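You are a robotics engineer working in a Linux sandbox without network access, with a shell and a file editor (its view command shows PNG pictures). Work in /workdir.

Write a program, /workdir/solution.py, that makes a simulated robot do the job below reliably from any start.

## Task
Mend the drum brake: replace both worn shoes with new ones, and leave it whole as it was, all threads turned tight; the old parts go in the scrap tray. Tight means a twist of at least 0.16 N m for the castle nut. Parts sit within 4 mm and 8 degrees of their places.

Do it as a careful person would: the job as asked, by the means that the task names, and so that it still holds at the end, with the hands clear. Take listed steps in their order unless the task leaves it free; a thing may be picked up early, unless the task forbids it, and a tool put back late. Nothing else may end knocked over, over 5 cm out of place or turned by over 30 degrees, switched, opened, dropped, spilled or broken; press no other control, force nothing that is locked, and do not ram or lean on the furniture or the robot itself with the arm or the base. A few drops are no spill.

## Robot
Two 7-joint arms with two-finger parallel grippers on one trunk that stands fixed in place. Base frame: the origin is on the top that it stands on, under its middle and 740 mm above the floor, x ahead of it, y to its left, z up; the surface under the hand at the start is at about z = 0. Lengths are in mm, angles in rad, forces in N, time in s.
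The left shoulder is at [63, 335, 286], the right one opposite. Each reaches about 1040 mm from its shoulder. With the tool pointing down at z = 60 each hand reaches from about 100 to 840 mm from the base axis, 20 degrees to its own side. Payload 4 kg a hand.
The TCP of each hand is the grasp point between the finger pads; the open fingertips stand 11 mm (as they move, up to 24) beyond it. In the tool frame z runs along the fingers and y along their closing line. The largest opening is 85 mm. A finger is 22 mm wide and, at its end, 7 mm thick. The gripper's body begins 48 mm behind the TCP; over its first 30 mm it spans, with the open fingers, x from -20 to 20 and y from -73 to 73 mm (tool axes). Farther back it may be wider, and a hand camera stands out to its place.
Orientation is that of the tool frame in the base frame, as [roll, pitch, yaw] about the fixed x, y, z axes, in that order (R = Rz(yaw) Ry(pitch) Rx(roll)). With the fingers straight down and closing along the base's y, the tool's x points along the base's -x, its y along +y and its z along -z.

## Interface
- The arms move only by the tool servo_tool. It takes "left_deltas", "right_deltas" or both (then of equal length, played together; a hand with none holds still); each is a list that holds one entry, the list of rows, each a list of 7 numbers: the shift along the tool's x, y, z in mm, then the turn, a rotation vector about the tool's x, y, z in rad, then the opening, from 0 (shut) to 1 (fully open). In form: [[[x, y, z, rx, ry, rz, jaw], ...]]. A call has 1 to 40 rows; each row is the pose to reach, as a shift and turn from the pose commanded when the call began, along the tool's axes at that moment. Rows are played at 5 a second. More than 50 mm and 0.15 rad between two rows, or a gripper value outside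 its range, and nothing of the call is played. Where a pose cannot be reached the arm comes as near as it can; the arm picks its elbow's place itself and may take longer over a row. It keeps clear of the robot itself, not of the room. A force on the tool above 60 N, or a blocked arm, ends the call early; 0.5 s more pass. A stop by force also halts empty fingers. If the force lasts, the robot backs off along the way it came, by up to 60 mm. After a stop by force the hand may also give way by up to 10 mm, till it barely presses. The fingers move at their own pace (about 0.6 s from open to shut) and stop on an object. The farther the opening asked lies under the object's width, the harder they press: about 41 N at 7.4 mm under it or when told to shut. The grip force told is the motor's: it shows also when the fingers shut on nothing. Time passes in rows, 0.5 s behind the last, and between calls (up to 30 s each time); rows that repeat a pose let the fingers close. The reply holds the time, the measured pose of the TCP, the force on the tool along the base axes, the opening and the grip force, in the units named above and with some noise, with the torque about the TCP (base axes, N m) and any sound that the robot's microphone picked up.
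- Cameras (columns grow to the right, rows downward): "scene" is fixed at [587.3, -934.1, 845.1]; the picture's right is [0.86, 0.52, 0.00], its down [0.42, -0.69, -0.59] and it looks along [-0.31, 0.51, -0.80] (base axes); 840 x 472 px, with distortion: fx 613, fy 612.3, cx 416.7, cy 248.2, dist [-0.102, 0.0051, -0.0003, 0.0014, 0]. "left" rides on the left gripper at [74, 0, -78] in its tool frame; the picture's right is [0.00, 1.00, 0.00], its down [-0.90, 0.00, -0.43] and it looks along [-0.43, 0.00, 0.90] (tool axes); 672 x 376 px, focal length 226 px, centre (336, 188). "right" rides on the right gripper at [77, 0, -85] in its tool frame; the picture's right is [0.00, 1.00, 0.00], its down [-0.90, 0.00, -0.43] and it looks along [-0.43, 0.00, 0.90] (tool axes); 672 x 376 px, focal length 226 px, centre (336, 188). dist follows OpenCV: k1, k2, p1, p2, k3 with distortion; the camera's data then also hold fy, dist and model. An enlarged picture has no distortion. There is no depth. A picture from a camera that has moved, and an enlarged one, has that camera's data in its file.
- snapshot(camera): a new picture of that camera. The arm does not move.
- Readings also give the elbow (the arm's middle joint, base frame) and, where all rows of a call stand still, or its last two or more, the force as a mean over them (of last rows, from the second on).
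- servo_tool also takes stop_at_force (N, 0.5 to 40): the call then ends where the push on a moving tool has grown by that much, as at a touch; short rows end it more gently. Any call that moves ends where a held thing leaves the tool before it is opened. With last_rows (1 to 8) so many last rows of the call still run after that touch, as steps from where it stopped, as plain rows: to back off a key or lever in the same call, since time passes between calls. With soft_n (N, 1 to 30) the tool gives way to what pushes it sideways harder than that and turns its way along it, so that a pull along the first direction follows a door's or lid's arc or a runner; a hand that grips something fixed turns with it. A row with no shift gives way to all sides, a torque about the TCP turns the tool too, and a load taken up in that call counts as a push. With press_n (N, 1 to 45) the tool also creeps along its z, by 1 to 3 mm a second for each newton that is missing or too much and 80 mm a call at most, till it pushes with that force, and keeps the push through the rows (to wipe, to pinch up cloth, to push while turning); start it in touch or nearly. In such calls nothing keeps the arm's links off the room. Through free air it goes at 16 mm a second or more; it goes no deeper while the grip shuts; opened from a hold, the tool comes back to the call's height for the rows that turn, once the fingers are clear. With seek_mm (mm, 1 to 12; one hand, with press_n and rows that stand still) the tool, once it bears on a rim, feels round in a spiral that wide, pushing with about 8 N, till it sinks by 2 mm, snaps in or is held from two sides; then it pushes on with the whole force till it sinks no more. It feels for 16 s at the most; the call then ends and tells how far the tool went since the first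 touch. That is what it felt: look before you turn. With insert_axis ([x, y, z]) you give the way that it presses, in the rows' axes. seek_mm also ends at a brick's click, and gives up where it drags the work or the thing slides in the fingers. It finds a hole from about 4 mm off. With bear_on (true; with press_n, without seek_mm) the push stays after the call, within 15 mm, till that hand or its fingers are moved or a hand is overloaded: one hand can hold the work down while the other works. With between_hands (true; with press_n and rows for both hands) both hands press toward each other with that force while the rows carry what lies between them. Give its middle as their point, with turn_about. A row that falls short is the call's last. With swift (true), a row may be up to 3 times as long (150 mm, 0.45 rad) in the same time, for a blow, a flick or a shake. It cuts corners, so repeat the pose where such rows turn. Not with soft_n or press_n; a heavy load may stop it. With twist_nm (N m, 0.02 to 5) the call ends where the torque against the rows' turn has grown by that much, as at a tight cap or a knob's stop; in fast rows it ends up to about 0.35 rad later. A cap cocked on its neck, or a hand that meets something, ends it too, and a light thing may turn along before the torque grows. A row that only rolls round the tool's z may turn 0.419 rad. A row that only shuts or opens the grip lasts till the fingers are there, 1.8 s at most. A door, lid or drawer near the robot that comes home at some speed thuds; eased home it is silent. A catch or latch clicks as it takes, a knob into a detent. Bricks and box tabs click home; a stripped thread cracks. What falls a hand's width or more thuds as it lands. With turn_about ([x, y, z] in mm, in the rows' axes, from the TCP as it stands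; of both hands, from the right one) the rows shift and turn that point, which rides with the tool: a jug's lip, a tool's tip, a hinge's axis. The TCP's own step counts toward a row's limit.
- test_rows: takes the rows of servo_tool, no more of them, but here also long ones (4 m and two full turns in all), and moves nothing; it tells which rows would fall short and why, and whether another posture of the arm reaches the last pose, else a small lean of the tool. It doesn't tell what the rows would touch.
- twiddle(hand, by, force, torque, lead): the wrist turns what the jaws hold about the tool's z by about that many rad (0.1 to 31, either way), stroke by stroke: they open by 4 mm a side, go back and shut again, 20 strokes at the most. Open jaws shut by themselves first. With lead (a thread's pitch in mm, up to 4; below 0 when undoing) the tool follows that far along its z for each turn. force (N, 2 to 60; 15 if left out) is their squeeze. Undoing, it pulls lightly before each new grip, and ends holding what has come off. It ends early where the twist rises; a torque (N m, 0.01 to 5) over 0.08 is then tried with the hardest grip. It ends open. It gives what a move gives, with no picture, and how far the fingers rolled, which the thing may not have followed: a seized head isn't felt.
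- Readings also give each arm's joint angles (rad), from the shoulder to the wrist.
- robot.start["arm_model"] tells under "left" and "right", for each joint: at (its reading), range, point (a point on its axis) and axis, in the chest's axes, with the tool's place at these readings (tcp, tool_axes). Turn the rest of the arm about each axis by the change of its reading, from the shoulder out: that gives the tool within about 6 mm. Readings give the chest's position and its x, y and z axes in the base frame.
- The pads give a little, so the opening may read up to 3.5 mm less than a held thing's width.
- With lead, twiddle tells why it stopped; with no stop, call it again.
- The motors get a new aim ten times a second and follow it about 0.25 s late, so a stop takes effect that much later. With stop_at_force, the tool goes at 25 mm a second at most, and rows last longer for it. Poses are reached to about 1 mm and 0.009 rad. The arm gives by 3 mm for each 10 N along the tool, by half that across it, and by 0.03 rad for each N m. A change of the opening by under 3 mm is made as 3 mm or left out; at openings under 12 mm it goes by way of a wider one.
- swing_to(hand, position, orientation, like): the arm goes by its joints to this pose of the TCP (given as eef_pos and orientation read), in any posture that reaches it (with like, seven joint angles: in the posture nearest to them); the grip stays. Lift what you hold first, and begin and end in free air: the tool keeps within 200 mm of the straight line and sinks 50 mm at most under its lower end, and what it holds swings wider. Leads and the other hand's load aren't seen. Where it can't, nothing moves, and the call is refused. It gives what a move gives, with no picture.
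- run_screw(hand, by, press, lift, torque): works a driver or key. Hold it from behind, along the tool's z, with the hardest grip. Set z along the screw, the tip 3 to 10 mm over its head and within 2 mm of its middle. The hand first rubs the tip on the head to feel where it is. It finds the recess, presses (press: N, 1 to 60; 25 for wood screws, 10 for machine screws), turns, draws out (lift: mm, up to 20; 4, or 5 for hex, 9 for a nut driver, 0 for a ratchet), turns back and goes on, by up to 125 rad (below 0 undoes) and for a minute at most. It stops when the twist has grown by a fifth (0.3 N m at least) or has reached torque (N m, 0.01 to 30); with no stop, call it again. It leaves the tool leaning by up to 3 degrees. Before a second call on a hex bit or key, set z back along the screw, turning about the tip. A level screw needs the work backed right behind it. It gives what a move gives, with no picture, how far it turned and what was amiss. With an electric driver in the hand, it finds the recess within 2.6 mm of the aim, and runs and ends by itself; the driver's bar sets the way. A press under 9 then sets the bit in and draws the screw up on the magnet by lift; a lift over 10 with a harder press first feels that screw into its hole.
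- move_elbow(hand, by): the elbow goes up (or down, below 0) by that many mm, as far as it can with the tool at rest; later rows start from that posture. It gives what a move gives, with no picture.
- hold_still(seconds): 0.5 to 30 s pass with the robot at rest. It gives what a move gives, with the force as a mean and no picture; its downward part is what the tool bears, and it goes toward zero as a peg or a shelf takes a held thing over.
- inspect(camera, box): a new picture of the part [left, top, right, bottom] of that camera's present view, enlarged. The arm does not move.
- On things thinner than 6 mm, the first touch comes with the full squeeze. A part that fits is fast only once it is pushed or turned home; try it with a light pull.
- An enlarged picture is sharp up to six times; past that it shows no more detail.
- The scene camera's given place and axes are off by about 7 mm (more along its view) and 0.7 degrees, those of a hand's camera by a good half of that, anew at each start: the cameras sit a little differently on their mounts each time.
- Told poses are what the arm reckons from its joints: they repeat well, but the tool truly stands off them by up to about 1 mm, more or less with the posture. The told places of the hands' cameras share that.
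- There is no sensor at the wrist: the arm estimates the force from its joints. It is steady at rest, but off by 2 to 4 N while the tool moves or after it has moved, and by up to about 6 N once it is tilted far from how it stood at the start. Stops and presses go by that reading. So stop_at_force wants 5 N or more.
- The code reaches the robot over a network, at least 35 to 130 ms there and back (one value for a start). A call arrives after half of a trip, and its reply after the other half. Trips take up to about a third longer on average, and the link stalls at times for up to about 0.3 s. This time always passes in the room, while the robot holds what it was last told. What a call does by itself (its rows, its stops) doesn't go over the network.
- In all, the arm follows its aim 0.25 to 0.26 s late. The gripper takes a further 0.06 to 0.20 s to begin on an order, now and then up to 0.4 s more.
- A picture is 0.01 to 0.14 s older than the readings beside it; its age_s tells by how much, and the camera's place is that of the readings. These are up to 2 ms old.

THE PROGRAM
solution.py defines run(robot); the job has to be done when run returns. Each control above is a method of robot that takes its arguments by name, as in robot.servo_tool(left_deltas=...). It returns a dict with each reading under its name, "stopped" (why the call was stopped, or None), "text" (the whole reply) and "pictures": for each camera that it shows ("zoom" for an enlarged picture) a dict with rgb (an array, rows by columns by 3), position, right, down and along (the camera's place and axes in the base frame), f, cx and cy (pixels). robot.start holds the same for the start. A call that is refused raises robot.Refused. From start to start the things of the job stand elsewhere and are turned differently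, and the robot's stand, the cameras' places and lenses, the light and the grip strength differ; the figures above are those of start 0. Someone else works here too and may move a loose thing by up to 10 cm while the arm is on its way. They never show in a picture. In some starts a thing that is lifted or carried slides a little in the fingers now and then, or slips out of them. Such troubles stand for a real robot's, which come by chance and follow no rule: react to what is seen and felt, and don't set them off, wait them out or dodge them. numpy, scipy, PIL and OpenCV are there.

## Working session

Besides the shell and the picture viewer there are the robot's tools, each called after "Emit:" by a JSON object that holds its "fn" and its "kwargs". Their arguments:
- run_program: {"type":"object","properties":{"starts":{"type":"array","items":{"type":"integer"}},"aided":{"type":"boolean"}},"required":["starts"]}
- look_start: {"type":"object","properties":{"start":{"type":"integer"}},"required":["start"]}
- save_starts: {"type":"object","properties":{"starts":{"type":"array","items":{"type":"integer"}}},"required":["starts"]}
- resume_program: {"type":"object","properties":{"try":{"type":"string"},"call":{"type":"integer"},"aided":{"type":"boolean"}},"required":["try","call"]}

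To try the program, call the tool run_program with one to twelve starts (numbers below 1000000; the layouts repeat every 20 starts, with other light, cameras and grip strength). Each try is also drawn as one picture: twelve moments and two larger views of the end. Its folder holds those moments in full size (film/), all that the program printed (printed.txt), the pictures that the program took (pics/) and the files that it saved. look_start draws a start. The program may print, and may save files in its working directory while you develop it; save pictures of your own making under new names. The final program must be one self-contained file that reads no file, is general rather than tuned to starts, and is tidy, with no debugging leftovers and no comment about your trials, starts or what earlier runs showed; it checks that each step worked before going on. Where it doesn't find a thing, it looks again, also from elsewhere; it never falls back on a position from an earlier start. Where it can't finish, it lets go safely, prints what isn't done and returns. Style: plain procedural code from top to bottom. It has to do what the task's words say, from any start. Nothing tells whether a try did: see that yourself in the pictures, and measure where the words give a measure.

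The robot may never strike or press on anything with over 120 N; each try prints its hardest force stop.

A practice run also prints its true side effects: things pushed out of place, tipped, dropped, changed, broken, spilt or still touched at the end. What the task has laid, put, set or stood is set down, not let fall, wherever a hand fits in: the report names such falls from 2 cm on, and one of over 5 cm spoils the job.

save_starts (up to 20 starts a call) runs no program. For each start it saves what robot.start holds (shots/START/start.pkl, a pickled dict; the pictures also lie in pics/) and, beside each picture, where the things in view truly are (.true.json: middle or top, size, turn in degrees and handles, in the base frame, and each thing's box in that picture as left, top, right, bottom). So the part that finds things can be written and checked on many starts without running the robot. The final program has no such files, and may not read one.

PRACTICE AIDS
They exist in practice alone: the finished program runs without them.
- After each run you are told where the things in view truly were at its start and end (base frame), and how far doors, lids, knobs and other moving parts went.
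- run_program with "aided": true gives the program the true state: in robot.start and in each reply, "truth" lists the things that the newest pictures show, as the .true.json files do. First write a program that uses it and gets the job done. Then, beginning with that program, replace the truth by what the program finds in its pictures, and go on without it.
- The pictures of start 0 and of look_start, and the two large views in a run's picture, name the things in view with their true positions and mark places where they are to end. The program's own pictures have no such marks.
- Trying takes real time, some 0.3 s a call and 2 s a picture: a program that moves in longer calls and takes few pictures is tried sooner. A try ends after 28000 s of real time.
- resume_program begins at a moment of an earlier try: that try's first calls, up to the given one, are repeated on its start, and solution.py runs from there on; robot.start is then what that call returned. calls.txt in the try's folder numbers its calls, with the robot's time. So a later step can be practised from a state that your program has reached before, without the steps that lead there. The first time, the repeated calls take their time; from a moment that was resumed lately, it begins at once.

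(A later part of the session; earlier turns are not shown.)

```bash
cd /workdir && cat src/40_move.py src/45_plan.py
```

```text
# ---------------------------------------------------------------- moving the arm

SHOULDER = np.array([60.0, -330.0, 286.0])
UPPER_ARM, FOREARM, HAND_LENGTH = 420.8, 314.3, 309.5
LEAST_STRETCH = 240.0
FINGERS_DOWN = pose(pitch=180)
HIGH = 320.0
ALOFT = 400.0
MAP_GRID = 2.0
HAND_CAMERA = pose((77, 0, -85), 90, 0, -25.5)


def note(reply):
    """Keep the readings of a reply."""
    STATE['tool'] = pose(reply['right_eef_pos'], *np.degrees(reply['right_orientation'])[::-1])
    STATE['width'] = reply['right_width']
    STATE['force'] = np.array(reply['right_ft_force'])
    STATE['foot turn'], STATE['wrist bend'], STATE['wrist roll'] = np.degrees(reply['right_joint angles'])[[0, 5, 6]]
    STATE['elbow'] = np.array(reply['right_elbow'])
    return reply


def spin_between(A, B):
    """The part of the turn from A to B that is about the vertical."""
    change = B[..., :3, :3] @ A[:3, :3].T
    return np.degrees(np.arctan2(change[..., 1, 0] - change[..., 0, 1], change[..., 0, 0] + change[..., 1, 1]))


def bearing_of(points):
    """The direction from the shoulder to each point, as seen from above."""
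    return np.degrees(np.arctan2(points[..., 1] - SHOULDER[1], points[..., 0] - SHOULDER[0]))


def wrist_of(T):
    return T[..., :3, 3] - HAND_LENGTH * T[..., :3, 2]


def posture(T):
    """The wrist's distance from the shoulder, and how far the hand is twisted from facing the arm's foot."""
    wrist = wrist_of(T)
    return np.linalg.norm(wrist - SHOULDER, axis=-1), wrap(spin_between(FINGERS_DOWN, T) - bearing_of(wrist) - 180)


def wrist_bend(T):
    """How far the hand points down from the forearm's line when the elbow is up. Below zero the wrist would flip over."""
    spoke = wrist_of(T) - SHOULDER
    stretch, radius = np.linalg.norm(spoke, axis=-1), np.linalg.norm(spoke[..., :2], axis=-1)
    corner = np.arccos(np.clip((FOREARM ** 2 + stretch ** 2 - UPPER_ARM ** 2) / (2 * FOREARM * stretch), -1, 1))
    outward = np.arctan2((T[..., :2, 2] * spoke[..., :2]).sum(-1) / radius, -T[..., 2, 2])
    return 90 + np.degrees(np.arctan2(spoke[..., 2], radius) - corner - outward)


def cramped(T):
    """Whether the arm would be folded too tightly for a pose."""
    return (posture(T)[0] < LEAST_STRETCH) | (wrist_bend(T) < 2)


def upright(position, twist):
    """The tool's pose with the fingers straight down and the hand twisted by that much."""
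    return pose(position, bearing_of(position) + 180 + twist) @ FINGERS_DOWN


def lift(T, height, step):
    """Poses from T straight up or down to a height."""
    rise = height - T[2, 3]
    return [raised(T, by) for by in np.linspace(0, rise, int(abs(rise) / step) + 2)[1:]]


def way(B, step, turn=8.0):
    """Poses from where the hand is to B. It turns the way round that keeps the wrist's roll within its range."""
    A = STATE['aim']
    spin = spin_between(A, B)
    lean = Rotation.from_matrix(pose(yaw=-spin)[:3, :3] @ B[:3, :3] @ A[:3, :3].T).as_rotvec(degrees=True)

    def poses(spin, count):
        return [pose(A[:3, 3] + t * (B[:3, 3] - A[:3, 3]), t * spin) @ nudge([0, 0, 0, *(t * lean)]) @ shifted(A, -A[:3, 3])
                for t in np.arange(count + 1) / count]

    rolls = np.unwrap([posture(T)[1] for T in poses(spin, 12)], period=360)
    spin -= 360 * round(rolls[-1] / 360) + 360 * round((STATE['wrist roll'] - rolls[0]) / 360)
    return poses(spin, math.ceil(max(np.linalg.norm(B[:3, 3] - A[:3, 3]) / step, math.hypot(spin, *lean) / turn, 1)))[1:]


def play(robot, path, **options):
    """Move the hand through the poses. Gives why it stopped early, or None."""
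    path = path + path[-1:]
    for first in range(0, len(path), 20):
        rows = []
        for T in path[first:first + 20]:
            step = np.linalg.inv(STATE['aim']) @ T
            rows.append([*step[:3, 3].tolist(), *Rotation.from_matrix(step[:3, :3]).as_rotvec().tolist(), STATE['jaw'] / 85])
        reply = note(robot.servo_tool(right_deltas=[rows], **options))
        STATE['aim'] = T
        if reply['stopped'] or 'out of reach' in reply['text']:
            STATE['aim'] = STATE['tool']
            return reply['stopped'] or 'out of reach'
    miss = np.linalg.inv(T) @ STATE['tool']
    trust = 0.4 if np.linalg.norm(miss[:3, 3]) < 2.5 else 1.0
    STATE['aim'] = T @ nudge(trust * np.array([*miss[:3, 3], *Rotation.from_matrix(miss[:3, :3]).as_rotvec(degrees=True)]))
    return None


def go(robot, T, step=40.0, **options):
    return play(robot, way(T, step), **options)


def rise_to(robot, height):
    """Lift the hand straight up, unless it is that high already."""
    if STATE['aim'][2, 3] < height:
        play(robot, lift(STATE['aim'], height, 15))


def tuck_in_left_arm(robot):
    """Draw the idle left hand straight in towards its foot, out of the right arm's way."""
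    T = pose(robot.start['left_eef_pos'], *np.degrees(robot.start['left_orientation'])[::-1])
    foot = SHOULDER * [1, -1, 0]
    spoke = T[:3, 3] * [1, 1, 0] - foot
    shift = (foot + 300 * spoke / np.linalg.norm(spoke) + ALOFT * UP - T[:3, 3]) @ T[:3, :3]
    robot.servo_tool(left_deltas=[[[*(min(k / 14, 1) * shift).tolist(), 0, 0, 0, 1] for k in range(1, 17)]])


def straighten(robot, place):
    """Take the hand high over a place, and swing the arm into its plain posture with the elbow up.

    A wrist that has flipped over swings back only while it is nearly straight.
    """
    T = upright(place * [1, 1, 0] + ALOFT * UP, 0)
    rise_to(robot, ALOFT)
    if STATE['tool'][2, 3] > HIGH:
        go(robot, T, 20)
        lean = 72 * (STATE['wrist bend'] < 0)
        U = T @ pose(-HAND_LENGTH * UP, pitch=lean) @ pose(HAND_LENGTH * UP)
        go(robot, U)
        try:
            note(robot.swing_to(hand='right', position=U[:3, 3].tolist(),
                                orientation=Rotation.from_matrix(U[:3, :3]).as_euler('xyz').tolist(),
                                like=np.radians([bearing_of(place), 0, 0, 92, 0, 86 - lean, 0]).tolist()))
        except robot.Refused:
            note(robot.move_elbow(hand='right', by=300))
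        STATE['aim'] = STATE['tool']
        go(robot, T)


def set_jaw(robot, opening):
    """Open or shut the fingers, and give the opening that they come to."""
    STATE['jaw'] = float(np.clip(opening, 0, 85))
    play(robot, [STATE['aim']])
    return STATE['width']


def room(points, skip=None):
    """How far the points stay from the known things, from the bench and from what may stand beside it."""
    cells = np.rint((points[:, :2] - STATE['map'][0, 0, :2]) / MAP_GRID).astype(int).clip(0, len(STATE['map']) - 1)
    least = min(25.0, (points[:, 2] - STATE['heights'][cells[:, 1], cells[:, 0]]).min())
    return gaps(points, least, skip).min() if least > 0 else least


def headroom(T):
    """How far a pose must rise for the hand and its load to pass freely, and for the arm to reach it."""
    points = hand_skin(round(STATE['width']))[::3]
    if STATE['held']:
        points = np.vstack([points, carry(np.linalg.inv(STATE['grip']), SKINS[kind(STATE['held'])])])
    points = carry(T, points)
    rise = max(0.0, 40 - points[:, 2].min())
    while (lack := 13 - room(points + rise * UP)) > 0 or cramped(raised(T, rise)):
        rise += max(lack, 4)
    return rise


def travel(robot, goal):
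    """Take the hand to a pose: up, round the arm's foot as low as is free, and down. Gives why it stopped, or None."""
    start, step = STATE['aim'], 12.0 if STATE['held'] else 20.0
    path = [start] + way(goal, step)
    spokes = np.array([T[:3, 3] - SHOULDER for T in path]) * [1, 1, 0]
    lengths = np.linalg.norm(spokes, axis=1, keepdims=True)
    bends = spokes * (np.linspace(lengths[0], lengths[-1], len(path)) / lengths - 1)
    path = [shifted(T, bend + (min(start[2, 3], goal[2, 3]) - T[2, 3]) * UP) for T, bend in zip(path, bends)]
    rises = np.array([headroom(T) for T in path])
    rises[[0, -1]] = np.maximum(rises[[0, -1]], np.array([start[2, 3], goal[2, 3]]) - path[0][2, 3])
    path = [raised(T, (rises - step * np.abs(np.arange(len(path)) - k)).max()) for k, T in enumerate(path)]
    return play(robot, lift(start, path[0][2, 3], step) + path[:1] + path + path[-1:] * 2 + lift(path[-1], goal[2, 3], step))


def visit(robot, T):
    """Take the hand to a pose, or to the lowest free place above it. Gives why it stopped, or None."""
    bearing = bearing_of(wrist_of(STATE['aim']))
    if STATE['wrist bend'] < 0 or (not STATE['held'] and abs(STATE['foot turn'] - bearing) > 100):
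        straighten(robot, WORLD['brake'][:3, 3])
    elif abs((STATE['elbow'] - SHOULDER) @ unit(bearing + 90)) > 130:
        note(robot.move_elbow(hand='right', by=300))
        STATE['aim'] = STATE['tool']
    stopped = travel(robot, raised(T, headroom(T)))
    if stopped and not (STATE['held'] and STATE['width'] < 5):
        straighten(robot, WORLD['brake'][:3, 3])
        stopped = travel(robot, raised(T, headroom(T)))
    return stopped


def look(robot, points=None, margin=6.0):
    """A picture from the hand, enlarged so that it just shows the points."""
    box = [0, 0, 672, 376]
    if points is not None:
        local = carry(np.linalg.inv(STATE['tool'] @ HAND_CAMERA @ STATE['hand mount']), np.reshape(points, (-1, 3)))
        depth = np.maximum(local[:, 2:], 20)
        pixels, border = local[:, :2] / depth * 226 + [336, 188], margin * 226 / depth
        low, high = (pixels - border).min(0), (pixels + border).max(0)
        half = np.array([336, 188]) * np.clip(((high - low) / [672, 376]).max(), 1 / 6, 1)
        middle = np.clip((low + high) / 2, half, [672, 376] - half)
        box = np.rint([*(middle - half), *(middle + half)]).astype(int).tolist()
    reply = robot.snapshot(camera='right') if box[2] - box[0] > 640 else robot.inspect(camera='right', box=box)
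    picture = reply['pictures'].get('zoom') or reply['pictures']['right']
    return make_view(picture, STATE['tool'], STATE['width'])


# ---------------------------------------------------------------- choosing a grip and a place

def grips(width, opening, places, pitches, depths, makeshift=0, rolls=(0,)):
    """Tool poses in a part's frame. The fingers close along each place's y, with their tips each depth past it.

    makeshift is the cost of a grip that serves only for a part that has fallen.
    A part that is taken with a roll about its x turns by that much between the closing fingers.
    """
    held = [(place @ pose(yaw=turn) @ FINGERS_DOWN @ pose(pitch=pitch) @ pose((0, 0, depth - tip_reach(width))), 0.4 * rank)
            for place in places for turn in (0, 180) for pitch in pitches for rank, depth in enumerate(depths)]
    return [dict(pose=pose(roll=roll) @ T, held=T, width=width, opening=opening, makeshift=makeshift > 0,
                 cost=cost + makeshift * (1 + abs(roll) / 10)) for T, cost in held for roll in rolls]


ALL_ROUND = range(-180, 180, 15)
NUT_FLATS, NUT_CORNERS = ([pose((0, 0, 6), yaw) for yaw in range(first, 180, 60)] for first in (30, 0))
WASHER_RIM, DRUM_HUB = ([pose((0, 0, z), yaw) for yaw in range(0, 180, 15)] for z in (3, 46))
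SPRING_COIL, SPRING_ENDS = ([pose((x, 0, 0), roll=roll) for x in places for roll in range(-90, 91, 45)]
                            for places in ((-16, -8, 0, 8, 16), (-29, -23, 23, 29)))
SPRING_LENGTH = [pose(roll=roll) @ pose((0, y, 0), 90) for roll in range(-120, 121, 15) for y in (-7, 0, 7)]
GRIPS = dict(
    nut=grips(24, 38, NUT_FLATS, [0], [4.5]) + grips(24, 36, NUT_FLATS, ALL_ROUND, [7, 4, 1, -2], 2)
    + grips(28, 38, NUT_CORNERS, ALL_ROUND, [7, 4, 1, -2], 2),
    washer=grips(30, 42, WASHER_RIM, [0], [2]) + grips(30, 38, WASHER_RIM, ALL_ROUND, [7, 2, -1], 2),
    drum=grips(40, 58, DRUM_HUB, [-8, 0, 8], [8]) + grips(40, 54, DRUM_HUB, [-30, -15, 0, 15, 30], [6, 2], 2),
    spring=grips(12, 15.5, [pose((x, 0, 0)) for x in (-9, -7, 7, 9)], [-18, -14, 14, 18], [0.6], rolls=(-15, -11, 0, 11, 15))
    + grips(12, 15.5, [pose((x, 0, 0)) for x in (-8, 8)], [0], [2.5], rolls=(-15, -11, 0, 11, 15))
    + grips(12, 15.5, SPRING_COIL, [-30, -22, -15, 15, 22, 30], [2, 0.5], 2, range(-20, 21, 10))
    + grips(12, 15.5, SPRING_COIL, [-14, -7, 0, 7, 14], [3.5, 2], 2, range(-20, 21, 10))
    + grips(12, 15.5, SPRING_ENDS, [-14, -7, 0, 7, 14], [3.5, 2], 4, range(-20, 21, 10))
    + grips(78, 85, SPRING_LENGTH, [0], [4, 2.5], 6),
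    shoe=grips(10, 18, [pose(56.3 * unit(a) + 14 * UP, a + 90) for a in (-12, 0, 12)], [-30, -24, -18, -9, 0, 9, 18, 24, 30], [2])
    + grips(10, 18, [pose(56.3 * unit(a) + 16 * UP, a + 90) for a in range(-20, 21, 10)], range(-70, 71, 10), [2], 2)
    + grips(26, 36, [pose(49 * unit(a) + 3 * UP, a + 90) for a in range(-50, 51, 10)], ALL_ROUND, [6, 1], 2)
    + [grip for a in range(-60, 61, 10)
       for grip in grips(22, 32, [pose(56 * unit(a) + 11 * UP, a, 0, 90)], ALL_ROUND, [6, 3, 1], 2 + abs(a) / 30)])


def strain(T, openings):
    """How awkward tool poses are for the arm; infinite where it cannot take them."""
    (stretch, twist), bend = posture(T), wrist_bend(T)
    lean = np.degrees(np.arccos(np.clip(-T[..., 2, 2], -1, 1)))
    tips = T[..., 2, 3] + (tip_reach(openings) - 2) * T[..., 2, 2] - 11 * np.abs(T[..., 2, 0]) - (openings / 2 + 7) * np.abs(T[..., 2, 1])
    cost = (lean / 25) ** 2 + (twist / 110) ** 2 + (np.maximum(290 - stretch, 0) / 50) ** 2 + np.maximum(16 - bend, 0) * lean / 100
    return np.where(~cramped(T) & (stretch < 700) & (bend < 100) & (lean < 48) & (np.abs(twist) < 150) & (tips > 0), cost, np.inf)


def tightness(T, grip, skip):
    """A cost for how narrowly the hand gets to a pose and away, along its fingers and straight up."""
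    wide, shut = hand_skin(grip['opening']), hand_skin(grip['width'])
    least = min(room(carry(T, shut), skip[0]), room(carry(T, wide), skip[1])) + 0.7
    for back in (3, 10, 20, 32, 46, 60):
        if least > 0.9:
            least = min(least, room(carry(T, wide - back * UP), skip[1]), room(carry(T, shut) + back * UP, skip[0]))
    return 1.5 * max(4 - least, 0) + 0.1 * max(10 - least, 0) if least > 0.9 else np.inf


def blocked(poses, openings):
    """A quick test of many tool poses: which put some point of the open hand inside a thing."""
    free = np.ones(len(poses), bool)
    for opening, every in itertools.product(np.unique(openings), (101, 19)):
        rows = np.flatnonzero(free & (openings == opening))
        points = hand_skin(opening)[::every] @ poses[rows, :3, :3].transpose(0, 2, 1) + poses[rows, None, :3, 3]
        free[rows] = gaps(points, 1).min(1) > 0.2
    return ~free


def likely_grips(name, choice):
    """Those of the grips that the arm can take on a part and that pass the quick test, with their costs."""
    poses, openings = WORLD[name] @ np.array([grip['pose'] for grip in choice]), np.array([grip['opening'] for grip in choice])
    costs = strain(poses, openings)
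    usable = np.flatnonzero(np.isfinite(costs))
    usable = usable[~blocked(poses[usable], openings[usable])]
    return [choice[k] for k in usable], costs[usable]


def takeable(name, choice):
    return any(np.isfinite(tightness(WORLD[name] @ grip['pose'], grip, (name, None))) for grip in likely_grips(name, choice)[0])


def plan(name, goals, choice):
    """The best of the grips and goals for moving a part, or None. goals are (cost, pose). A held part has but one grip."""
    choice, costs = likely_grips(name, choice) if name in WORLD else (choice, 0)
    if not goals or not choice:
        return None
    held, openings, extra = (np.array([grip[key] for grip in choice]) for key in ('held', 'opening', 'cost'))
    totals = np.array([cost + costs + extra + strain(goal @ held, openings) for cost, goal in goals])
    taking, best, least, checks = {} if name in WORLD else {0: 0}, None, np.inf, 1500
    for flat in np.argsort(totals, axis=None):
        row, column = divmod(flat, len(choice))
        if totals[row, column] >= least or checks <= 0:
            break
        grip, goal = choice[column], goals[row][1]
        if column not in taking:
            taking[column], checks = tightness(WORLD[name] @ grip['pose'], grip, (name, None)), checks - 1
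        if totals[row, column] + taking[column] < least:
            total, checks = totals[row, column] + taking[column] + tightness(goal @ grip['held'], grip, (name, name)), checks - 1
            if total < least - 0.3:
                best, least, checks = (grip, goal), total, min(checks, 100)
    return best


def off_kept_place(name, points):
    """How far the points lie from the place on the bench that is kept free for the drum."""
    if name == 'drum' or STATE['kept place'] is None:
        return np.inf
    return np.linalg.norm((points - STATE['kept place'])[:, :2], axis=1) - girth('drum')


def free_places(name, count):
    """Places on bare bench with room for a part, as (cost, point): near it, and far from edges and other things."""
    points = STATE['map'][::6, ::6].reshape(-1, 3).astype(float)
    margin = STATE['inland'][::6, ::6].ravel() - girth(name)
    gap = np.minimum(gaps(points + 5 * UP, girth(name) + 40, name), off_kept_place(name, points)) - girth(name)
    here = carry(WORLD[name] if name in WORLD else held_pose(), middle(name))
    reach = np.linalg.norm((points - SHOULDER)[:, :2], axis=1)
    lack = np.maximum(8 - margin, 12 - gap).clip(0)
    costs = np.linalg.norm((points - here)[:, :2], axis=1) / 100 + (np.abs(reach - 430) - 140).clip(0) / 30 \
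        + (60 - margin).clip(0) / 25 + (25 - margin).clip(0) / 5 + (38 - gap).clip(0) / 10 + lack / 4
    costs[(reach > 685) | (lack > girth(name) - np.ptp(SKINS[kind(name)], axis=0)[:2].min() / 2)] = np.inf
    places = []
    while len(places) < count and np.isfinite(costs.min()):
        places.append((costs.min(), points[costs.argmin()]))
        costs[np.linalg.norm(points - places[-1][1], axis=1) < 30] = np.inf
    return places


def lies_free(name, T, spare=0.0):
    """Whether a part lies on the bench with room round it."""
    points = carry(T, SKINS[kind(name)])
    return points[:, 2].min() < 3 and min(room(points + 12 * UP, name), np.min(off_kept_place(name, points)) - 3) > 5 + spare


def bench_goals(name):
    """Upright poses for a part on the bench. A rolled spring is let go just over it, turned so that it tips towards flat."""
    ways = [(0, 0, 0)] + [(4, 6.5, 7), (45, 0, 20), (49, 6.5, 27), (90, 0, 40)] * (kind(name) == 'spring')
    return [(cost + extra, standing(name, pose(yaw=yaw, roll=side), place + height * UP))
            for cost, place in free_places(name, 8) for yaw in range(0, 360, 30) if lies_free(name, standing(name, pose(yaw=yaw), place), 3)
            for roll, height, extra in ways for side in {roll, -roll}]


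def in_tray(T):
    """Whether a shoe in that pose lies in the tray."""
    points = carry(np.linalg.inv(WORLD['tray']) @ T, SKINS['shoe'])
    return (np.abs(points[:, :2]) < [85, 80]).all() and points[:, 2].min() < 33


def tray_goals(name):
    """Poses for a shoe in the tray, upright or else lying as it does now, and off the middle so that another finds room."""
    goals, tilt = [], tilt_of(WORLD[name] if name in WORLD else held_pose())
    ways = [turn for turn in resting_turns('shoe')[::6] if tilt_of(turn) < 1 or abs(tilt_of(turn) - tilt) < 40]
    for x, y, turn in itertools.product(range(-45, 46, 15), range(-45, 46, 15), ways):
        T = WORLD['tray'] @ standing(name, turn, np.array([x, y, 4.0]))
        points = carry(np.linalg.inv(WORLD['tray']) @ T, SKINS['shoe'])
        if (np.abs(points[:, :2]) < [75, 70]).all():
            crowded = room(carry(T, SKINS['shoe']) + 6 * UP, name) < 5
            goals.append((8 * crowded + tilt_of(T) / 60 - math.hypot(x, y) / 15, raised(T, 27 * crowded)))
    return goals


def allows(name, T, grip, key):
    """Whether the hand can be at a part in that pose, with the grip as it is taken ('pose') or as it is then 'held'."""
    return np.isfinite(strain(T @ grip[key], grip['opening'])) and np.isfinite(tightness(T @ grip[key], grip, (name, name)))


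def regrip_plan(name, goals):
    """A move to the bench after which a part can be taken to one of the goals, or at least lies nearer to upright."""
    fitting = [grip for grip in GRIPS[kind(name)] if not grip['makeshift'] and any(allows(name, T, grip, 'held') for _, T in goals[:14])]
    places, turn = bench_goals(name), shifted(WORLD[name], -WORLD[name][:3, 3])
    handy = [(cost, T) for cost, T in places if tilt_of(T) > 1 or any(allows(name, T, grip, 'pose') for grip in fitting)]
    tipped = [nudge([0, 0, 0, *(angle * unit(axis))]) @ turn for axis in range(0, 360, 15) for angle in (30, 45, 60, 75)]
    tipped = [(tilt_of(T) / 6, pose(yaw=yaw) @ T) for T in sorted(tipped, key=tilt_of)[:24] for yaw in range(0, 360, 45)]
    steady = [(0, T) for T in resting_turns(kind(name))[::3] if tilt_of(T) > 1]
    return plan(name, handy, GRIPS[kind(name)]) or plan(name, [
        (cost + extra, standing(name, T, place)) for cost, place in free_places(name, 3)
        for extra, T in steady + tipped if tilt_of(T) < tilt_of(turn) - 15], GRIPS[kind(name)])
```

```bash
cd /workdir && cat src/60_handle.py src/70_job.py
```

```text
# ---------------------------------------------------------------- taking and putting

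STAND_BACK = pose((0, 0, -60))
VIEWPOINT = pose((-30, 0, -75))
THREAD = 11.0


def holding():
    """Whether the part is still between the fingers. One that has left them is thought to lie under the hand."""
    if STATE['held'] and STATE['width'] < 5:
        WORLD[STATE['held']], STATE['held'], STATE['slipped'] = held_pose(), None, True
    return STATE['held'] is not None


def let_go(robot, opening):
    """Open the fingers and draw them back."""
    if STATE['held']:
        WORLD[STATE['held']], STATE['held'] = held_pose(), None
    set_jaw(robot, opening)
    go(robot, STATE['aim'] @ STAND_BACK, 8)


def creep(robot, T, force, slack):
    """Feel towards a pose until the hand is within slack of it, or bears twice at one place. Tells whether it got there."""
    for _ in range(4):
        before = STATE['tool'][:3, 3]
        stopped = go(robot, T, 3, stop_at_force=force)
        left = np.linalg.norm(STATE['tool'][:3, 3] - T[:3, 3])
        if not stopped or left < slack or np.linalg.norm(STATE['tool'][:3, 3] - before) < 2:
            break
    return left < slack + 1


def on_spindle(T):
    return np.linalg.norm(carry(np.linalg.inv(WORLD['brake']), T[:3, 3])[:2]) < 3 and tilt_of(T) < 8


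def turn_nut(robot, by, torque):
    """Turn the nut with the wrist until the robot tells why it stopped."""
    for _ in range(5):
        reply = note(robot.twiddle(hand='right', by=by, force=25, lead=math.copysign(1.5, by), torque=torque))
        STATE['aim'] = STATE['tool']
        if 'off its thread' in reply['text'] or 'twist' in (reply['stopped'] or ''):
            break
    return reply['stopped'] or ''


def take(robot, name, grip):
    """Grip a part and lift it clear; the nut is unscrewed first. Tells whether it is in the hand."""
    at = WORLD[name] @ grip['pose']
    if not go(robot, at @ STAND_BACK, 8, stop_at_force=15) and creep(robot, at, 7, 1.5):
        if name == 'nut' and on_spindle(WORLD[name]):
            STATE['tight'] = False
            turn_nut(robot, -31, 1.0)
        if abs(set_jaw(robot, 0) - grip['width']) < 4:
            STATE['held'], STATE['grip'] = name, grip['held']
            del WORLD[name]
            if creep(robot, raised(STATE['aim'], headroom(STATE['aim'])), 15, 5) or not holding():
                return holding()
            creep(robot, at, 7, 1.5)
    let_go(robot, grip['opening'])
    return False


def check_grip(robot):
    """Look how the part sits between the fingers, where it may have slid or swung."""
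    name, T = STATE['held'], held_pose()
    view = look(robot, carry(T, SKINS[kind(name)]), 8)
    pads, spin, roll = STATE['tool'] @ pose((0, 0, 20)), name != 'washer', 0.0
    if kind(name) == 'spring':
        roll = best_of((roll, fit([view], SPRING, T @ pose(roll=roll), T, (3, 1, 0, 0, 0, 0))[1]) for roll in range(-48, 49, 6))[0]
    flat, flat_quality = fit([view], shape(name), T @ pose(roll=roll), pose(pads[:3, 3]), (2.5, 2.5, 0, 0, 0, 3 * spin))
    swung, _ = fit([view], shape(name), flat, pads, (6, 0, 6, 0, 10, 0))
    free, quality = fit([view], shape(name), swung, pads, (1.5, 1.5, 1.5, 2, 2, 2 * spin))
    T, quality = best_of([(flat, flat_quality), (free, quality - 0.06)])
    if quality > 0.4:
        STATE['grip'] = np.linalg.inv(T @ pose(roll=-roll)) @ STATE['tool']


def bring(robot, goal, force):
    """Carry the held part over a pose and lower it until it bears. Gives how far above the pose that is."""
    stopped = visit(robot, goal @ STATE['grip'])
    if not holding() or stopped:
        return np.inf
    check_grip(robot)
    go(robot, raised(goal, held_pose()[2, 3] - goal[2, 3]) @ STATE['grip'], 10)
    creep(robot, raised(goal, -3) @ STATE['grip'], force, 4.5)
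    return held_pose()[2, 3] - goal[2, 3] if holding() else np.inf


def seat(robot, grip, goal):
    """Feel the held part into its seat and leave it there; the nut is turned tight."""
    name = STATE['held']
    for side in (0, 0, 1, 2, 3, 4):
        if holding() and bring(robot, shifted(goal, unit(90 * side) * (side > 0)), 10) < 3.2:
            if name == 'nut':
                STATE['tight'] = 'twist' in turn_nut(robot, 31, 0.3)
                goal = pose(STATE['homes']['nut'][:3, 3], yaw_of(held_pose()))
            let_go(robot, grip['opening'])
            WORLD[name] = levelled(goal)


def set_down(robot, grip, goal, goals):
    """Set the held part down on the goal, or on another if there is none or something is in the way; at the last, just where it is."""
    name, height = STATE['held'], np.inf
    for _ in range(3):
        if holding() and height >= 8 and goals:
            goal = (plan(name, goals, [dict(grip, held=STATE['grip'])]) or goals[0])[1] if goal is None else goal
            height, tried, place = bring(robot, goal, 6), goal, carry(goal, middle(name))
            goal, goals = None, [(cost, T) for cost, T in goals if math.dist(carry(T, middle(name)), place) > 35]
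            if holding() and height >= 8:
                STATE['inland'][np.linalg.norm((STATE['map'] - place)[..., :2], axis=-1) < 30] = 0
    if holding():
        if height >= 8:
            creep(robot, raised(STATE['aim'], -carry(held_pose(), SKINS[kind(name)])[:, 2].min()), 6, 1.5)
        let_go(robot, grip['opening'])
        if height < 8:
            WORLD[name] = tried


def choose(name, goals, fitted):
    """A grip, a pose to take the part to, and whether that is one of the goals or only on the way to a better grip."""
    usual = [grip for grip in GRIPS[kind(name)] if not grip['makeshift']]
    direct = plan(name, goals, usual) or (None if fitted else plan(name, goals, GRIPS[kind(name)]))
    choice = direct or regrip_plan(name, goals)
    return choice and (*choice, bool(direct))


def transfer(robot, name, goals, fitted, sure):
    """One try at taking a part to a goal. Unless sure, it must be seen first. Tells whether there was a grip to try."""
    choice = choose(name, goals(), fitted)
    if not choice:
        return False
    grip, goal, direct = choice
    STATE['jaw'] = grip['opening']
    stopped = visit(robot, WORLD[name] @ grip['pose'] @ VIEWPOINT)
    if not glance(robot, name) and not sure:
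        return True
    if stopped or not take(robot, name, grip):
        grip['cost'] += 2
    elif direct and fitted:
        seat(robot, grip, goal)
        goal = direct = None
    elif 'worn' in name and in_tray(goal) and not visit(robot, goal @ STATE['grip']) and not glance(robot, 'tray'):
        search_tray(robot)
        goal = None
    if holding():
        set_down(robot, grip, goal, goals() if direct else bench_goals(name))
    return True


def in_the_way(name):
    """The fewest loose parts without which the hand could grip a part: light ones rather than heavy, and a shoe only with its springs."""
    near = [other for part in BY_WEIGHT for other, T in WORLD.items()
            if other != name and kind(other) == part and gap_between(name, other) < 70 and not (other in STACK and on_spindle(T))]
    for chosen in [*itertools.combinations(near, 1), *itertools.combinations(near, 2), near]:
        removed = {other: WORLD.pop(other) for other in chosen}
        free = takeable(name, GRIPS[kind(name)])
        WORLD.update(removed)
        if free:
            return [spring for spring in SPRINGS if spring in WORLD and spring != name and spring not in chosen
                    and any(kind(other) == 'shoe' and gap_between(spring, other) < 3 for other in chosen)] + list(chosen)
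    return []


def drag_plan(name):
    """A tool pose with the shut fingers on a part, and a level shift that slides the part into the open."""
    T, fingers = WORLD[name], dict(width=0, opening=0)
    points = carry(T, SKINS[kind(name)])
    touches = [upright(top, twist) @ pose(pitch=lean) @ pose((0, 0, -tip_reach(0)))
               for top in points[points[:, 2] > points[:, 2].max() - 0.6] for twist in range(-135, 136, 45) for lean in (0, -15, 15)]
    touches = sorted((U for U in touches if np.isfinite(strain(U, 0)) and np.isfinite(tightness(U, fingers, (name, name)))),
                     key=lambda U: strain(U, 0) + np.linalg.norm((U[:3, 3] - points.mean(0))[:2]) / 10)
    shifts = [30 * unit(heading) for heading in range(0, 360, 30)]
    for shift in sorted(shifts, key=lambda shift: -gaps(points + shift, 30, name).mean()):
        way_free = min(room(points + share * shift + 2 * UP, name) for share in (0.25, 0.5, 0.75, 1)) > 0.5
        touch = next((U for U in touches if np.isfinite(tightness(shifted(U, shift), fingers, (name, name)))), None)
        if way_free and touch is not None and rests(name, shifted(T, shift)):
            return touch, shift
    return None


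def drag(robot, name, touch, shift):
    """Press lightly on a part and slide it along."""
    STATE['jaw'] = 0.0
    if not visit(robot, touch) and creep(robot, raised(touch, -2), 15, 3):
        go(robot, shifted(STATE['aim'], shift), 3, stop_at_force=15)
        WORLD[name] = shifted(WORLD[name], (STATE['tool'] - touch)[:3, 3] * [1, 1, 0])
    let_go(robot, 0)


def make_way(robot, name):
    """Move aside a loose part that keeps the hand from another; from fixed things, drag that one away."""
    for other in in_the_way(name):
        find(robot, other)
        if transfer(robot, other, lambda: tray_goals(other) if 'worn' in other else bench_goals(other), False, True):
            return find(robot, other)
    choice = drag_plan(name)
    if not choice:
        raise Stuck(f'there is no way to grip the {name}')
    drag(robot, name, *choice)


def move(robot, name, goals, arrived, fitted=False):
    """Bring a part to one of the poses that goals() gives, until a look shows that it has arrived."""
    tries = 0
    while not arrived(WORLD[name]):
        if tries == 14:
            raise Stuck(f'the {name} could not be brought to its place')
        if not transfer(robot, name, goals, fitted, tries > 0) and tries > 0:
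            make_way(robot, name)
        find(robot, name)
        tries += 1


# ---------------------------------------------------------------- the job

WORN_SHOES = ('first worn shoe', 'second worn shoe')
NEW_SHOES = ('first new shoe', 'second new shoe')
SPRINGS = ('first spring', 'second spring')
STEPS = ('take off the nut, the washer and the drum', 'unhook the springs', 'lay the worn shoes in the scrap tray',
         'fit the new shoes, the springs and the drum', 'put back the washer', 'turn the nut tight')


def park(robot, name):
    """Lay a part on free bench."""
    move(robot, name, lambda: bench_goals(name), lambda T: tilt_of(T) < 6 and lies_free(name, T))


def keep_place_for_drum(robot):
    """Choose the drum's place on the bench. If there is none, move new shoes aside to make one."""
    for aside in ((), NEW_SHOES[:1], NEW_SHOES[1:], NEW_SHOES):
        removed = {name: WORLD.pop(name) for name in aside}
        places = free_places('drum', 1)
        WORLD.update(removed)
        if places:
            STATE['kept place'] = places[0][1]
            for name in aside:
                park(robot, name)
            return
    raise Stuck('there is no room on the bench for the drum')


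def scrap(robot, name):
    """Lay a worn shoe in the scrap tray."""
    move(robot, name, lambda: tray_goals(name), in_tray)


def pins(spring):
    """The two places on the new shoes' pins where a spring's eyes belong."""
    side = 1 if spring == SPRINGS[0] else -1
    return [carry(WORLD[shoe], (33.2, 30.2 * side * k, 21)) for shoe, k in zip(NEW_SHOES, (1, -1))][::side]


def shoes_ready():
    """Whether both new shoes sit, or have only shifted within their play while the springs still span their pins."""
    return all(map(sits, NEW_SHOES)) or (all(apart(name, WORLD[name], STATE['homes'][name]) < 3.5 for name in NEW_SHOES)
                                         and all(abs(math.dist(*pins(name)) - 66.4) < 2.5 for name in SPRINGS))


def seats(name):
    """The poses in which a part sits in the brake. A spring has them only while the new shoes are ready for it."""
    if name not in SPRINGS:
        return [STATE['homes'][name]]
    a, b = pins(name)
    yaw = math.degrees(math.atan2(*(a - b)[1::-1]))
    return [pose((a + b) / 2, yaw + turn, 0, roll) for roll in (0, -9, 9, -12, 12, -15, 15) for turn in (0, 180)] * shoes_ready()


def sits(name):
    return any(apart(name, WORLD[name], T) < (2.2 if kind(name) == 'shoe' else 3) for T in seats(name))


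def refit(robot, name, give_up=lambda: False):
    """Put a part on its seat."""
    move(robot, name, lambda: [(tilt_of(T) / 5, T) for T in seats(name)],
         lambda _: sits(name) or not seats(name) or give_up(), True)


def rebuild(robot):
    """Fit the new shoes and the springs, and when a last look shows all four in their places, the drum.

    A drum that slips may knock them off, so they are then looked at again.
    """
    for _ in range(6):
        park(robot, 'drum')
        if not shoes_ready():
            for name in SPRINGS:
                park(robot, name)
            for name in NEW_SHOES:
                refit(robot, name)
        find(robot, NEW_SHOES[0])
        for name in SPRINGS:
            refit(robot, name)
        for name in SPRINGS + NEW_SHOES:
            find(robot, name)
        if all(map(sits, SPRINGS)):
            STATE['slipped'] = False
            refit(robot, 'drum', lambda: STATE['slipped'])
            if sits('drum'):
                return
    raise Stuck('the new shoes, the springs and the drum do not stay in their places')


def mend(robot):
    """Do the steps in their order, and count each when a look has shown it done."""
    survey(robot)
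    homes = STATE['homes'] = {name: WORLD[name] for name in STACK}
    WORLD.update(inner_parts(WORLD['brake']))
    keep_place_for_drum(robot)
    for name in ('nut', 'washer', 'drum'):
        park(robot, name)
    STATE['kept place'] = None
    STATE['steps done'] += 1

    look_inside(robot)
    homes.update({new: WORLD[worn] for new, worn in zip(NEW_SHOES, WORN_SHOES)})
    for name in SPRINGS:
        park(robot, name)
    STATE['steps done'] += 1

    for name in WORN_SHOES:
        scrap(robot, name)
    STATE['steps done'] += 1

    rebuild(robot)
    STATE['steps done'] += 1

    refit(robot, 'washer')
    STATE['steps done'] += 1

    move(robot, 'nut', lambda: [(0, raised(homes['nut'], THREAD))],
         lambda T: STATE['tight'] and np.linalg.norm(T[:3, 3] - homes['nut'][:3, 3]) < 3, True)
    for name in WORN_SHOES:
        scrap(robot, name)
    STATE['steps done'] += 1


def withdraw(robot):
    """Set down whatever the hand holds, and lift it clear."""
    if holding():
        width = round(STATE['width'])
        grip = dict(pose=STATE['grip'], held=STATE['grip'], width=width, opening=width + 8, cost=0)
        set_down(robot, grip, None, bench_goals(STATE['held']))
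    rise_to(robot, 250)


def run(robot):
    WORLD.clear()
    STATE.update({'hand mount': np.eye(4), 'held': None, 'jaw': 85.0, 'tight': False, 'kept place': None, 'steps done': 0})
    note(robot.start)
    STATE['aim'] = STATE['tool']
    try:
        mend(robot)
        print('The brake is mended.')
    except Exception as trouble:
        print(f'Stopped: {trouble}. Not done: {"; ".join(STEPS[STATE["steps done"]:])}.')
    withdraw(robot)
```

```bash
cd /workdir && cat src/30_vis.py
```

```text
# ---------------------------------------------------------------- pictures

GOOD_FIT = 0.5
CHANCE = 0.22


def make_view(picture, tool=None, opening=None):
    """A picture with its camera; a hand's picture also knows where the fingers were."""
    u, _, vt = np.linalg.svd(np.stack([picture['right'], picture['down'], picture['along']], 1))
    told = pose(picture['position'])
    told[:3, :3] = u @ vt
    return dict(rgb=np.asarray(picture['rgb']), told=told, tool=tool, opening=opening, dist=picture.get('dist'),
                focal=np.array([picture['f'], picture.get('fy', picture['f'])]),
                centre=np.array([picture['cx'], picture['cy']]))


def camera_of(view):
    return view['told'] if view['tool'] is None else view['told'] @ STATE['hand mount']


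def project(view, points):
    camera = camera_of(view)
    local = (np.asarray(points, float) - camera[:3, 3]) @ camera[:3, :3]
    flat = local[..., :2] / np.maximum(local[..., 2:], 1.0)
    if view['dist'] is not None:
        k1, k2, p1, p2, k3 = view['dist']
        x, y = flat[..., 0], flat[..., 1]
        r2 = np.minimum(x * x + y * y, 1.6)
        gain = 1 + r2 * (k1 + r2 * (k2 + r2 * k3))
        flat = np.stack([x * gain + 2 * p1 * x * y + p2 * (r2 + 2 * x * x),
                         y * gain + 2 * p2 * x * y + p1 * (r2 + 2 * y * y)], -1)
    return flat * view['focal'] + view['centre']


def sample(image, pixels):
    """The image's values at pixels of any shape."""
    flat = pixels.reshape(-1, 2).astype(np.float32)
    padded = np.resize(flat, (len(flat) // 512 + 1, 512, 2))
    values = cv2.remap(image, padded, None, cv2.INTER_LINEAR, borderMode=cv2.BORDER_REPLICATE)
    values = values.reshape(len(padded) * 512, -1)
    return values[:len(flat)].reshape(*pixels.shape[:-1], values.shape[1])


def pixel_size(view, point):
    """How many mm one pixel covers at a point."""
    camera = camera_of(view)
    return float((np.asarray(point) - camera[:3, 3]) @ camera[:3, 2] / view['focal'][0])


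def cover(view, clouds):
    """The pixels that the clouds of points cover, each taken as convex."""
    mask = np.zeros(view['rgb'].shape[:2], np.uint8)
    for points in clouds:
        cv2.fillConvexPoly(mask, cv2.convexHull(project(view, points).clip(-2e4, 2e4).astype(np.int32)), 255)
    return mask


def finger_mask(view):
    """The pixels that the hand's own fingers cover."""
    if 'fingers' not in view:
        solids = finger_solids(view['opening']) if view['tool'] is not None else []
        view['fingers'] = cover(view, [carry(view['tool'], skin([s], 100)) for s in solids])
    return view['fingers']


def unhidden(view, pixels):
    """Which pixels lie inside the picture and beside the fingers."""
    inside = ((pixels > 4) & (pixels < np.array(view['rgb'].shape[1::-1]) - 5)).all(-1)
    return inside & (sample(finger_mask(view), pixels)[..., 0] == 0)


def in_sight(view, points, things):
    """Which points the camera sees past the fingers and past the things, given as (solids, pose)."""
    seen = unhidden(view, project(view, points))
    ways = camera_of(view)[:3, 3] - points
    ways /= np.linalg.norm(ways, axis=1, keepdims=True)
    steps = np.concatenate([[0.6, 1.2, 2, 3, 4.2, 5.5], np.arange(7, 40, 2.0), np.arange(42, 125, 4.0)])
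    for solids, T in things:
        rays = points[seen, None] + ways[seen, None] * steps[:, None]
        seen[seen] = (distance(solids, carry(np.linalg.inv(T), rays)) > np.minimum(0.1 * steps - 0.2, 0.4)).all(1)
    return seen


def blur(image, width):
    return cv2.GaussianBlur(image, (0, 0), width).reshape(image.shape)


def shades(view):
    """The picture smoothed, and scaled so that edges in dark and in bright parts count alike."""
    if 'shades' not in view:
        view['shades'] = np.log(blur(view['rgb'].astype(np.float32), 0.9) + 45)
    return view['shades']


def suited(views, solids):
    """The pictures as they best show a part: a spring is told from everything else by being green."""
    if solids is not SPRING:
        return views
    return [dict(view, shades=np.clip((shades(view)[..., 1:2] - shades(view)[..., ::2]).min(-1, keepdims=True), 0, 0.3))
            for view in views]


def slopes(image):
    return [cv2.Sobel(image, cv2.CV_32F, 1 - k, k, scale=0.125).reshape(image.shape) for k in (0, 1)]


def trace(view, solids, T, others=(), gap=None):
    """The visible edge points of a part in its own frame, with their normals in the picture."""
    size = pixel_size(view, T[:3, 3])
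    eye = carry(np.linalg.inv(T), camera_of(view)[:3, 3])
    points, ways = edges(solids, eye, gap or max(0.8, 7 * size))
    here = project(view, carry(T, points))
    along = project(view, carry(T, points + 0.5 * ways)) - here
    length = np.linalg.norm(along, axis=1)
    keep = in_sight(view, carry(T, points), [(solids, T), *others]) & (length * size > 0.1)
    return dict(view=view, points=points[keep], normals=(along[keep] / length[keep, None])[:, ::-1] * [-1, 1], size=size)


def profiles(line, pixels, reach):
    """The edge strength across each traced point, at every pixel from -reach to reach."""
    normals = line['normals'][:, None, None]
    spots = pixels[:, None, None] + np.arange(-reach, reach + 1)[:, None, None] * normals \
        + np.array([-1.5, 0, 1.5])[:, None] * normals[..., ::-1] * [1, -1]
    gx, gy = (sample(g, spots).mean(2) for g in slopes(shades(line['view'])))
    across = np.linalg.norm(gx * normals[:, 0, :, :1] + gy * normals[:, 0, :, 1:], axis=-1)
    sideways = np.linalg.norm(gx * normals[:, 0, :, 1:] - gy * normals[:, 0, :, :1], axis=-1)
    return np.maximum(across - 0.7 * sideways, 0)


def nearest_peaks(strength, width):
    """For each profile the offset of its most likely edge, and how clear that edge is."""
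    reach = strength.shape[1] // 2
    middle, before, after = strength[:, 1:-1], strength[:, :-2], strength[:, 2:]
    offsets = np.arange(1 - reach, reach) + 0.5 * (after - before) / np.maximum(2 * middle - before - after, 1e-6)
    clear = np.where((middle >= before) & (middle > after), middle ** 2 / (middle ** 2 + 0.02 ** 2), 0)
    best = (clear * middle ** 0.3 * np.exp(-0.5 * (offsets / width) ** 2)).argmax(1)
    rows = np.arange(len(best))
    return np.where(clear[rows, best] > 0, offsets[rows, best], 0), clear[rows, best]


def sensitivity(lines, place, x):
    """Where place(x) draws the traced points, and how far each moves across its edge with each unknown."""
    here = place(x)
    moved = [place(x + 0.02 * step) for step in np.eye(len(x))]
    return here, [np.stack([((m[k] - here[k]) * line['normals']).sum(1) / 0.02 for m in moved], 1)
                  for k, line in enumerate(lines)]


def sweep(lines, place, x, trials):
    """Of the trial steps from x, the one that lays the traced points best on edges."""
    here, rates = sensitivity(lines, place, x)
    total = np.zeros(len(trials))
    for line, pixels, rate in zip(lines, here, rates):
        if len(pixels):
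            every = max(1, len(pixels) // 350)
            offsets = np.rint(rate[::every].astype(np.float32) @ trials.T.astype(np.float32)).astype(np.int32)
            reach = int(np.abs(offsets).max()) + 1
            strength = maximum_filter1d(profiles(line, pixels, reach)[::every], 1 + 2 * int(0.35 / line['size']), axis=1)
            strength = (strength / (strength + 0.04)).astype(np.float32)
            total += np.take_along_axis(strength, offsets + reach, 1).sum(0) * every
    return x + trials[total.argmax()]


def settle(lines, place, x, spread, widths=(1.0, 0.6, 0.4, 0.25, 0.25)):
    """Refine the unknowns x until the traced points lie on edges. Also gives the share of points that do."""
    start, share = np.array(x, float), 0.0
    for width in widths:
        here, rates = sensitivity(lines, place, x)
        misses, clear, scales = [], [], []
        for line, pixels in zip(lines, here):
            scale = max(width / line['size'], 1.0 + width)
            offsets, quality = nearest_peaks(profiles(line, pixels, int(2.5 * scale) + 2), scale)
            misses.append(offsets / scale)
            clear.append(quality)
            scales.append(np.full(len(pixels), scale))
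        misses, clear = np.concatenate(misses), np.concatenate(clear)
        if len(misses) < 12:
            return x, 0.0
        A, step = np.vstack(rates) / np.concatenate(scales)[:, None], np.zeros(len(x))
        for _ in range(5):
            weights = clear / (1 + ((misses - A @ step) / 0.6) ** 2) ** 2
            step = np.linalg.solve(A.T @ (A * weights[:, None]) + np.diag(1 / np.square(spread)),
                                   A.T @ (weights * misses) + (start - x) / np.square(spread))
        x = x + step
        share = float(np.mean(clear * (np.abs(misses - A @ step) < 1.0)))
    return x, share


def fit(views, solids, T, frame, reach, others=()):
    """Fit a part's pose to the pictures. reach bounds its three shifts and three turns, along the axes of frame."""
    views, free = suited(views, solids), np.flatnonzero(reach)
    reach = np.array(reach, float)[free]

    def moved(x):
        step = np.zeros(6)
        step[free] = x
        return frame @ nudge(step) @ np.linalg.inv(frame) @ T

    def place(x):
        return [project(line['view'], carry(moved(x), line['points'])) for line in lines]

    x = np.zeros(len(free))
    lines = [trace(view, solids, T, others) for view in views]
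    if sum(len(line['points']) for line in lines) < 12:
        return T, 0.0
    size = max(np.linalg.norm(carry(np.linalg.inv(frame) @ T, line['points']), axis=1).max(initial=1) for line in lines)
    steps = np.where(free < 3, 0.7, 0.7 * 57 / size)
    steps *= max(1, (np.prod(2 * (reach // steps) + 1) / 20000) ** (1 / len(free)))
    x = sweep(lines, place, x, lattice(reach, steps))
    lines = [trace(view, solids, moved(x), others) for view in views]
    x, share = settle(lines, place, x, reach)
    return moved(x), share


def best_of(pairs, key=1):
    return max(pairs, key=lambda pair: pair[key], default=(None, 0.0))


def ground_grid(centre, reach, grid, z=0.0):
    """Points of a level square round centre, indexed by their steps along y and x."""
    steps = np.arange(-int(reach / grid), int(reach / grid) + 1) * grid
    return np.stack(np.broadcast_arrays(centre[0] + steps, centre[1] + steps[:, None], z), -1).astype(np.float32)


def unexplained(view, things):
    """The pixels that lie away from the edges of the things, given as (solids, pose)."""
    mask = np.ones(view['rgb'].shape[:2], np.float32)
    for solids, T in things:
        solids = [dict(s, show='nfs') for s in solids]
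        points = carry(T, edges(solids, carry(np.linalg.inv(T), camera_of(view)[:3, 3]), 2)[0])
        for pixel in project(view, points[in_sight(view, points, [(solids, T)])]).astype(int).tolist():
            cv2.circle(mask, pixel, 3, 0, -1)
    return mask


def edge_field(views, points):
    """How clearly the pictures show an edge at each point of a level grid, and twice its direction, as a complex number."""
    total, count = 0, 0
    for view in views:
        pixels = project(view, points)
        gx, gy = slopes(sample(shades(view), pixels))
        seen = unhidden(view, pixels)
        weight = seen * sample(view['weights'], pixels)[..., 0] if 'weights' in view else seen
        total = total + weight * ((gx + 1j * gy) ** 2).sum(-1) / ((gx * gx + gy * gy).sum(-1) + 0.04 ** 2)
        count = count + seen
    return (total / np.maximum(count, min(len(views), 2))).astype(np.complex64)


def edge_cells(solids, poses, grid):
    """For each pose the grid cells of a part's edges as seen from above, each with one of twelve directions."""
    solids, traced, models = [dict(s, show='') if s.get('radius', np.inf) < 1.2 * grid else s for s in solids], {}, []
    for T in poses:
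        eye = tuple(carry(np.linalg.inv(T), 500 * UP).round())
        if eye not in traced:
            points, ways = edges(solids, np.array(eye), 1.3 * grid)
            bare = (distance(solids, points[:, None] + np.outer([1.5, 3, 6, 12, 24], T[2, :3])) > 0.05).all(1)
            traced[eye] = np.array([points, ways])[:, bare & (np.abs(ways @ T[2, :3]) < 0.75)]
        points, ways = traced[eye] @ T[:3, :3].T
        directions = np.arctan2(ways[:, 1], ways[:, 0]) / math.pi * 12 + 6
        cells = np.rint(np.column_stack([(points + T[:3, 3]) / grid, directions])).astype(int)
        cells[:, 2], cells[:, 3] = cells[:, 2].clip(0), cells[:, 3] % 12
        models.append(np.unique(cells, axis=0))
    return models


def spot(views, solids, poses, centre, reach, grid, rise=0.0, skip=None):
    """For each pose, where within reach of centre and up to rise higher the part matches best: (score, pose), best first.

    Edges on the bench or on known things do not count, nor do those far from both. A pose with few edges proves less.
    """
    views = [dict(view, shades=blur(shades(view), 0.35 * grid / pixel_size(view, centre))) for view in suited(views, solids)]
    models = edge_cells(solids, poses, grid)
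    border, half, layers = np.abs(np.vstack(models)[:, :2]).max() + 1, int(reach / grid), int(rise / grid) + 1
    levels, size = np.unique(np.unique(np.vstack(models)[:, 2])[:, None] + np.arange(layers)), 2 * half + 1
    field = np.zeros((12, levels.max() + 1, size + 2 * border, size + 2 * border), np.int16)
    for level in levels[levels > 0]:
        points = ground_grid(centre, (half + border + 0.5) * grid, grid, level * grid)
        gap = np.minimum(gaps(points, 2 * border * grid, skip), level * grid)
        edge = edge_field(views, points) * (gap > 0.6 * grid) * (gap < 2 * border * grid)
        field[:, level] = np.rint(60 * np.multiply.outer(np.exp(-1j * math.pi / 6 * np.arange(12)), edge).real)
    matches = []
    for T, cells in zip(poses, models):
        score = np.zeros((layers, size, size), np.int16)
        for x, y, z, direction in (cells + [border, border, 0, 0]).tolist():
            score += field[direction, z:z + layers, y:y + size, x:x + size]
        z, y, x = np.unravel_index(score.argmax(), score.shape)
        evidence = (score[z, y, x] / 60 - CHANCE * (len(cells) + 5)) / (max(map(len, models)) + 5)
        matches.append((CHANCE + evidence, shifted(T, centre * [1, 1, 0] + grid * np.array([x - half, y - half, z]))))
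    return sorted(matches, key=lambda match: -match[0])


def refine(views, name, T, reach):
    """Fit a part among the known things, widely and then narrowly. A washer has no turn to find."""
    for share in (1, 0.4):
        bounds = share * np.array([*reach[:5], reach[5] * (name != 'washer')])
        T, quality = fit(views, shape(name), T, T @ pose(middle(name)) if reach[2] else pose(carry(T, middle(name))), bounds, others(name))
    return T, quality


def fit_matches(views, name, matches, reach, count, trust=1.0):
    """Fit a count of the likeliest matches of each tilt, two to a place at most. Gives (pose, quality + trust * score), best first."""
    tried, fits = {}, []
    for score, T in matches:
        alike = tried.setdefault(round(tilt_of(T)), [])
        beside = [U for U in alike if np.linalg.norm(carry(U, middle(name)) - carry(T, middle(name))) < 15]
        if len(alike) < count and len(beside) < 2 and all(apart(name, T, U) > 0.25 * girth(name) for U in beside):
            alike.append(T)
            T, quality = refine(views, name, T, reach)
            fits.append((T, (quality + trust * score) * rests(name, T)))
    return sorted(fits, key=lambda pair: -pair[1])
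```

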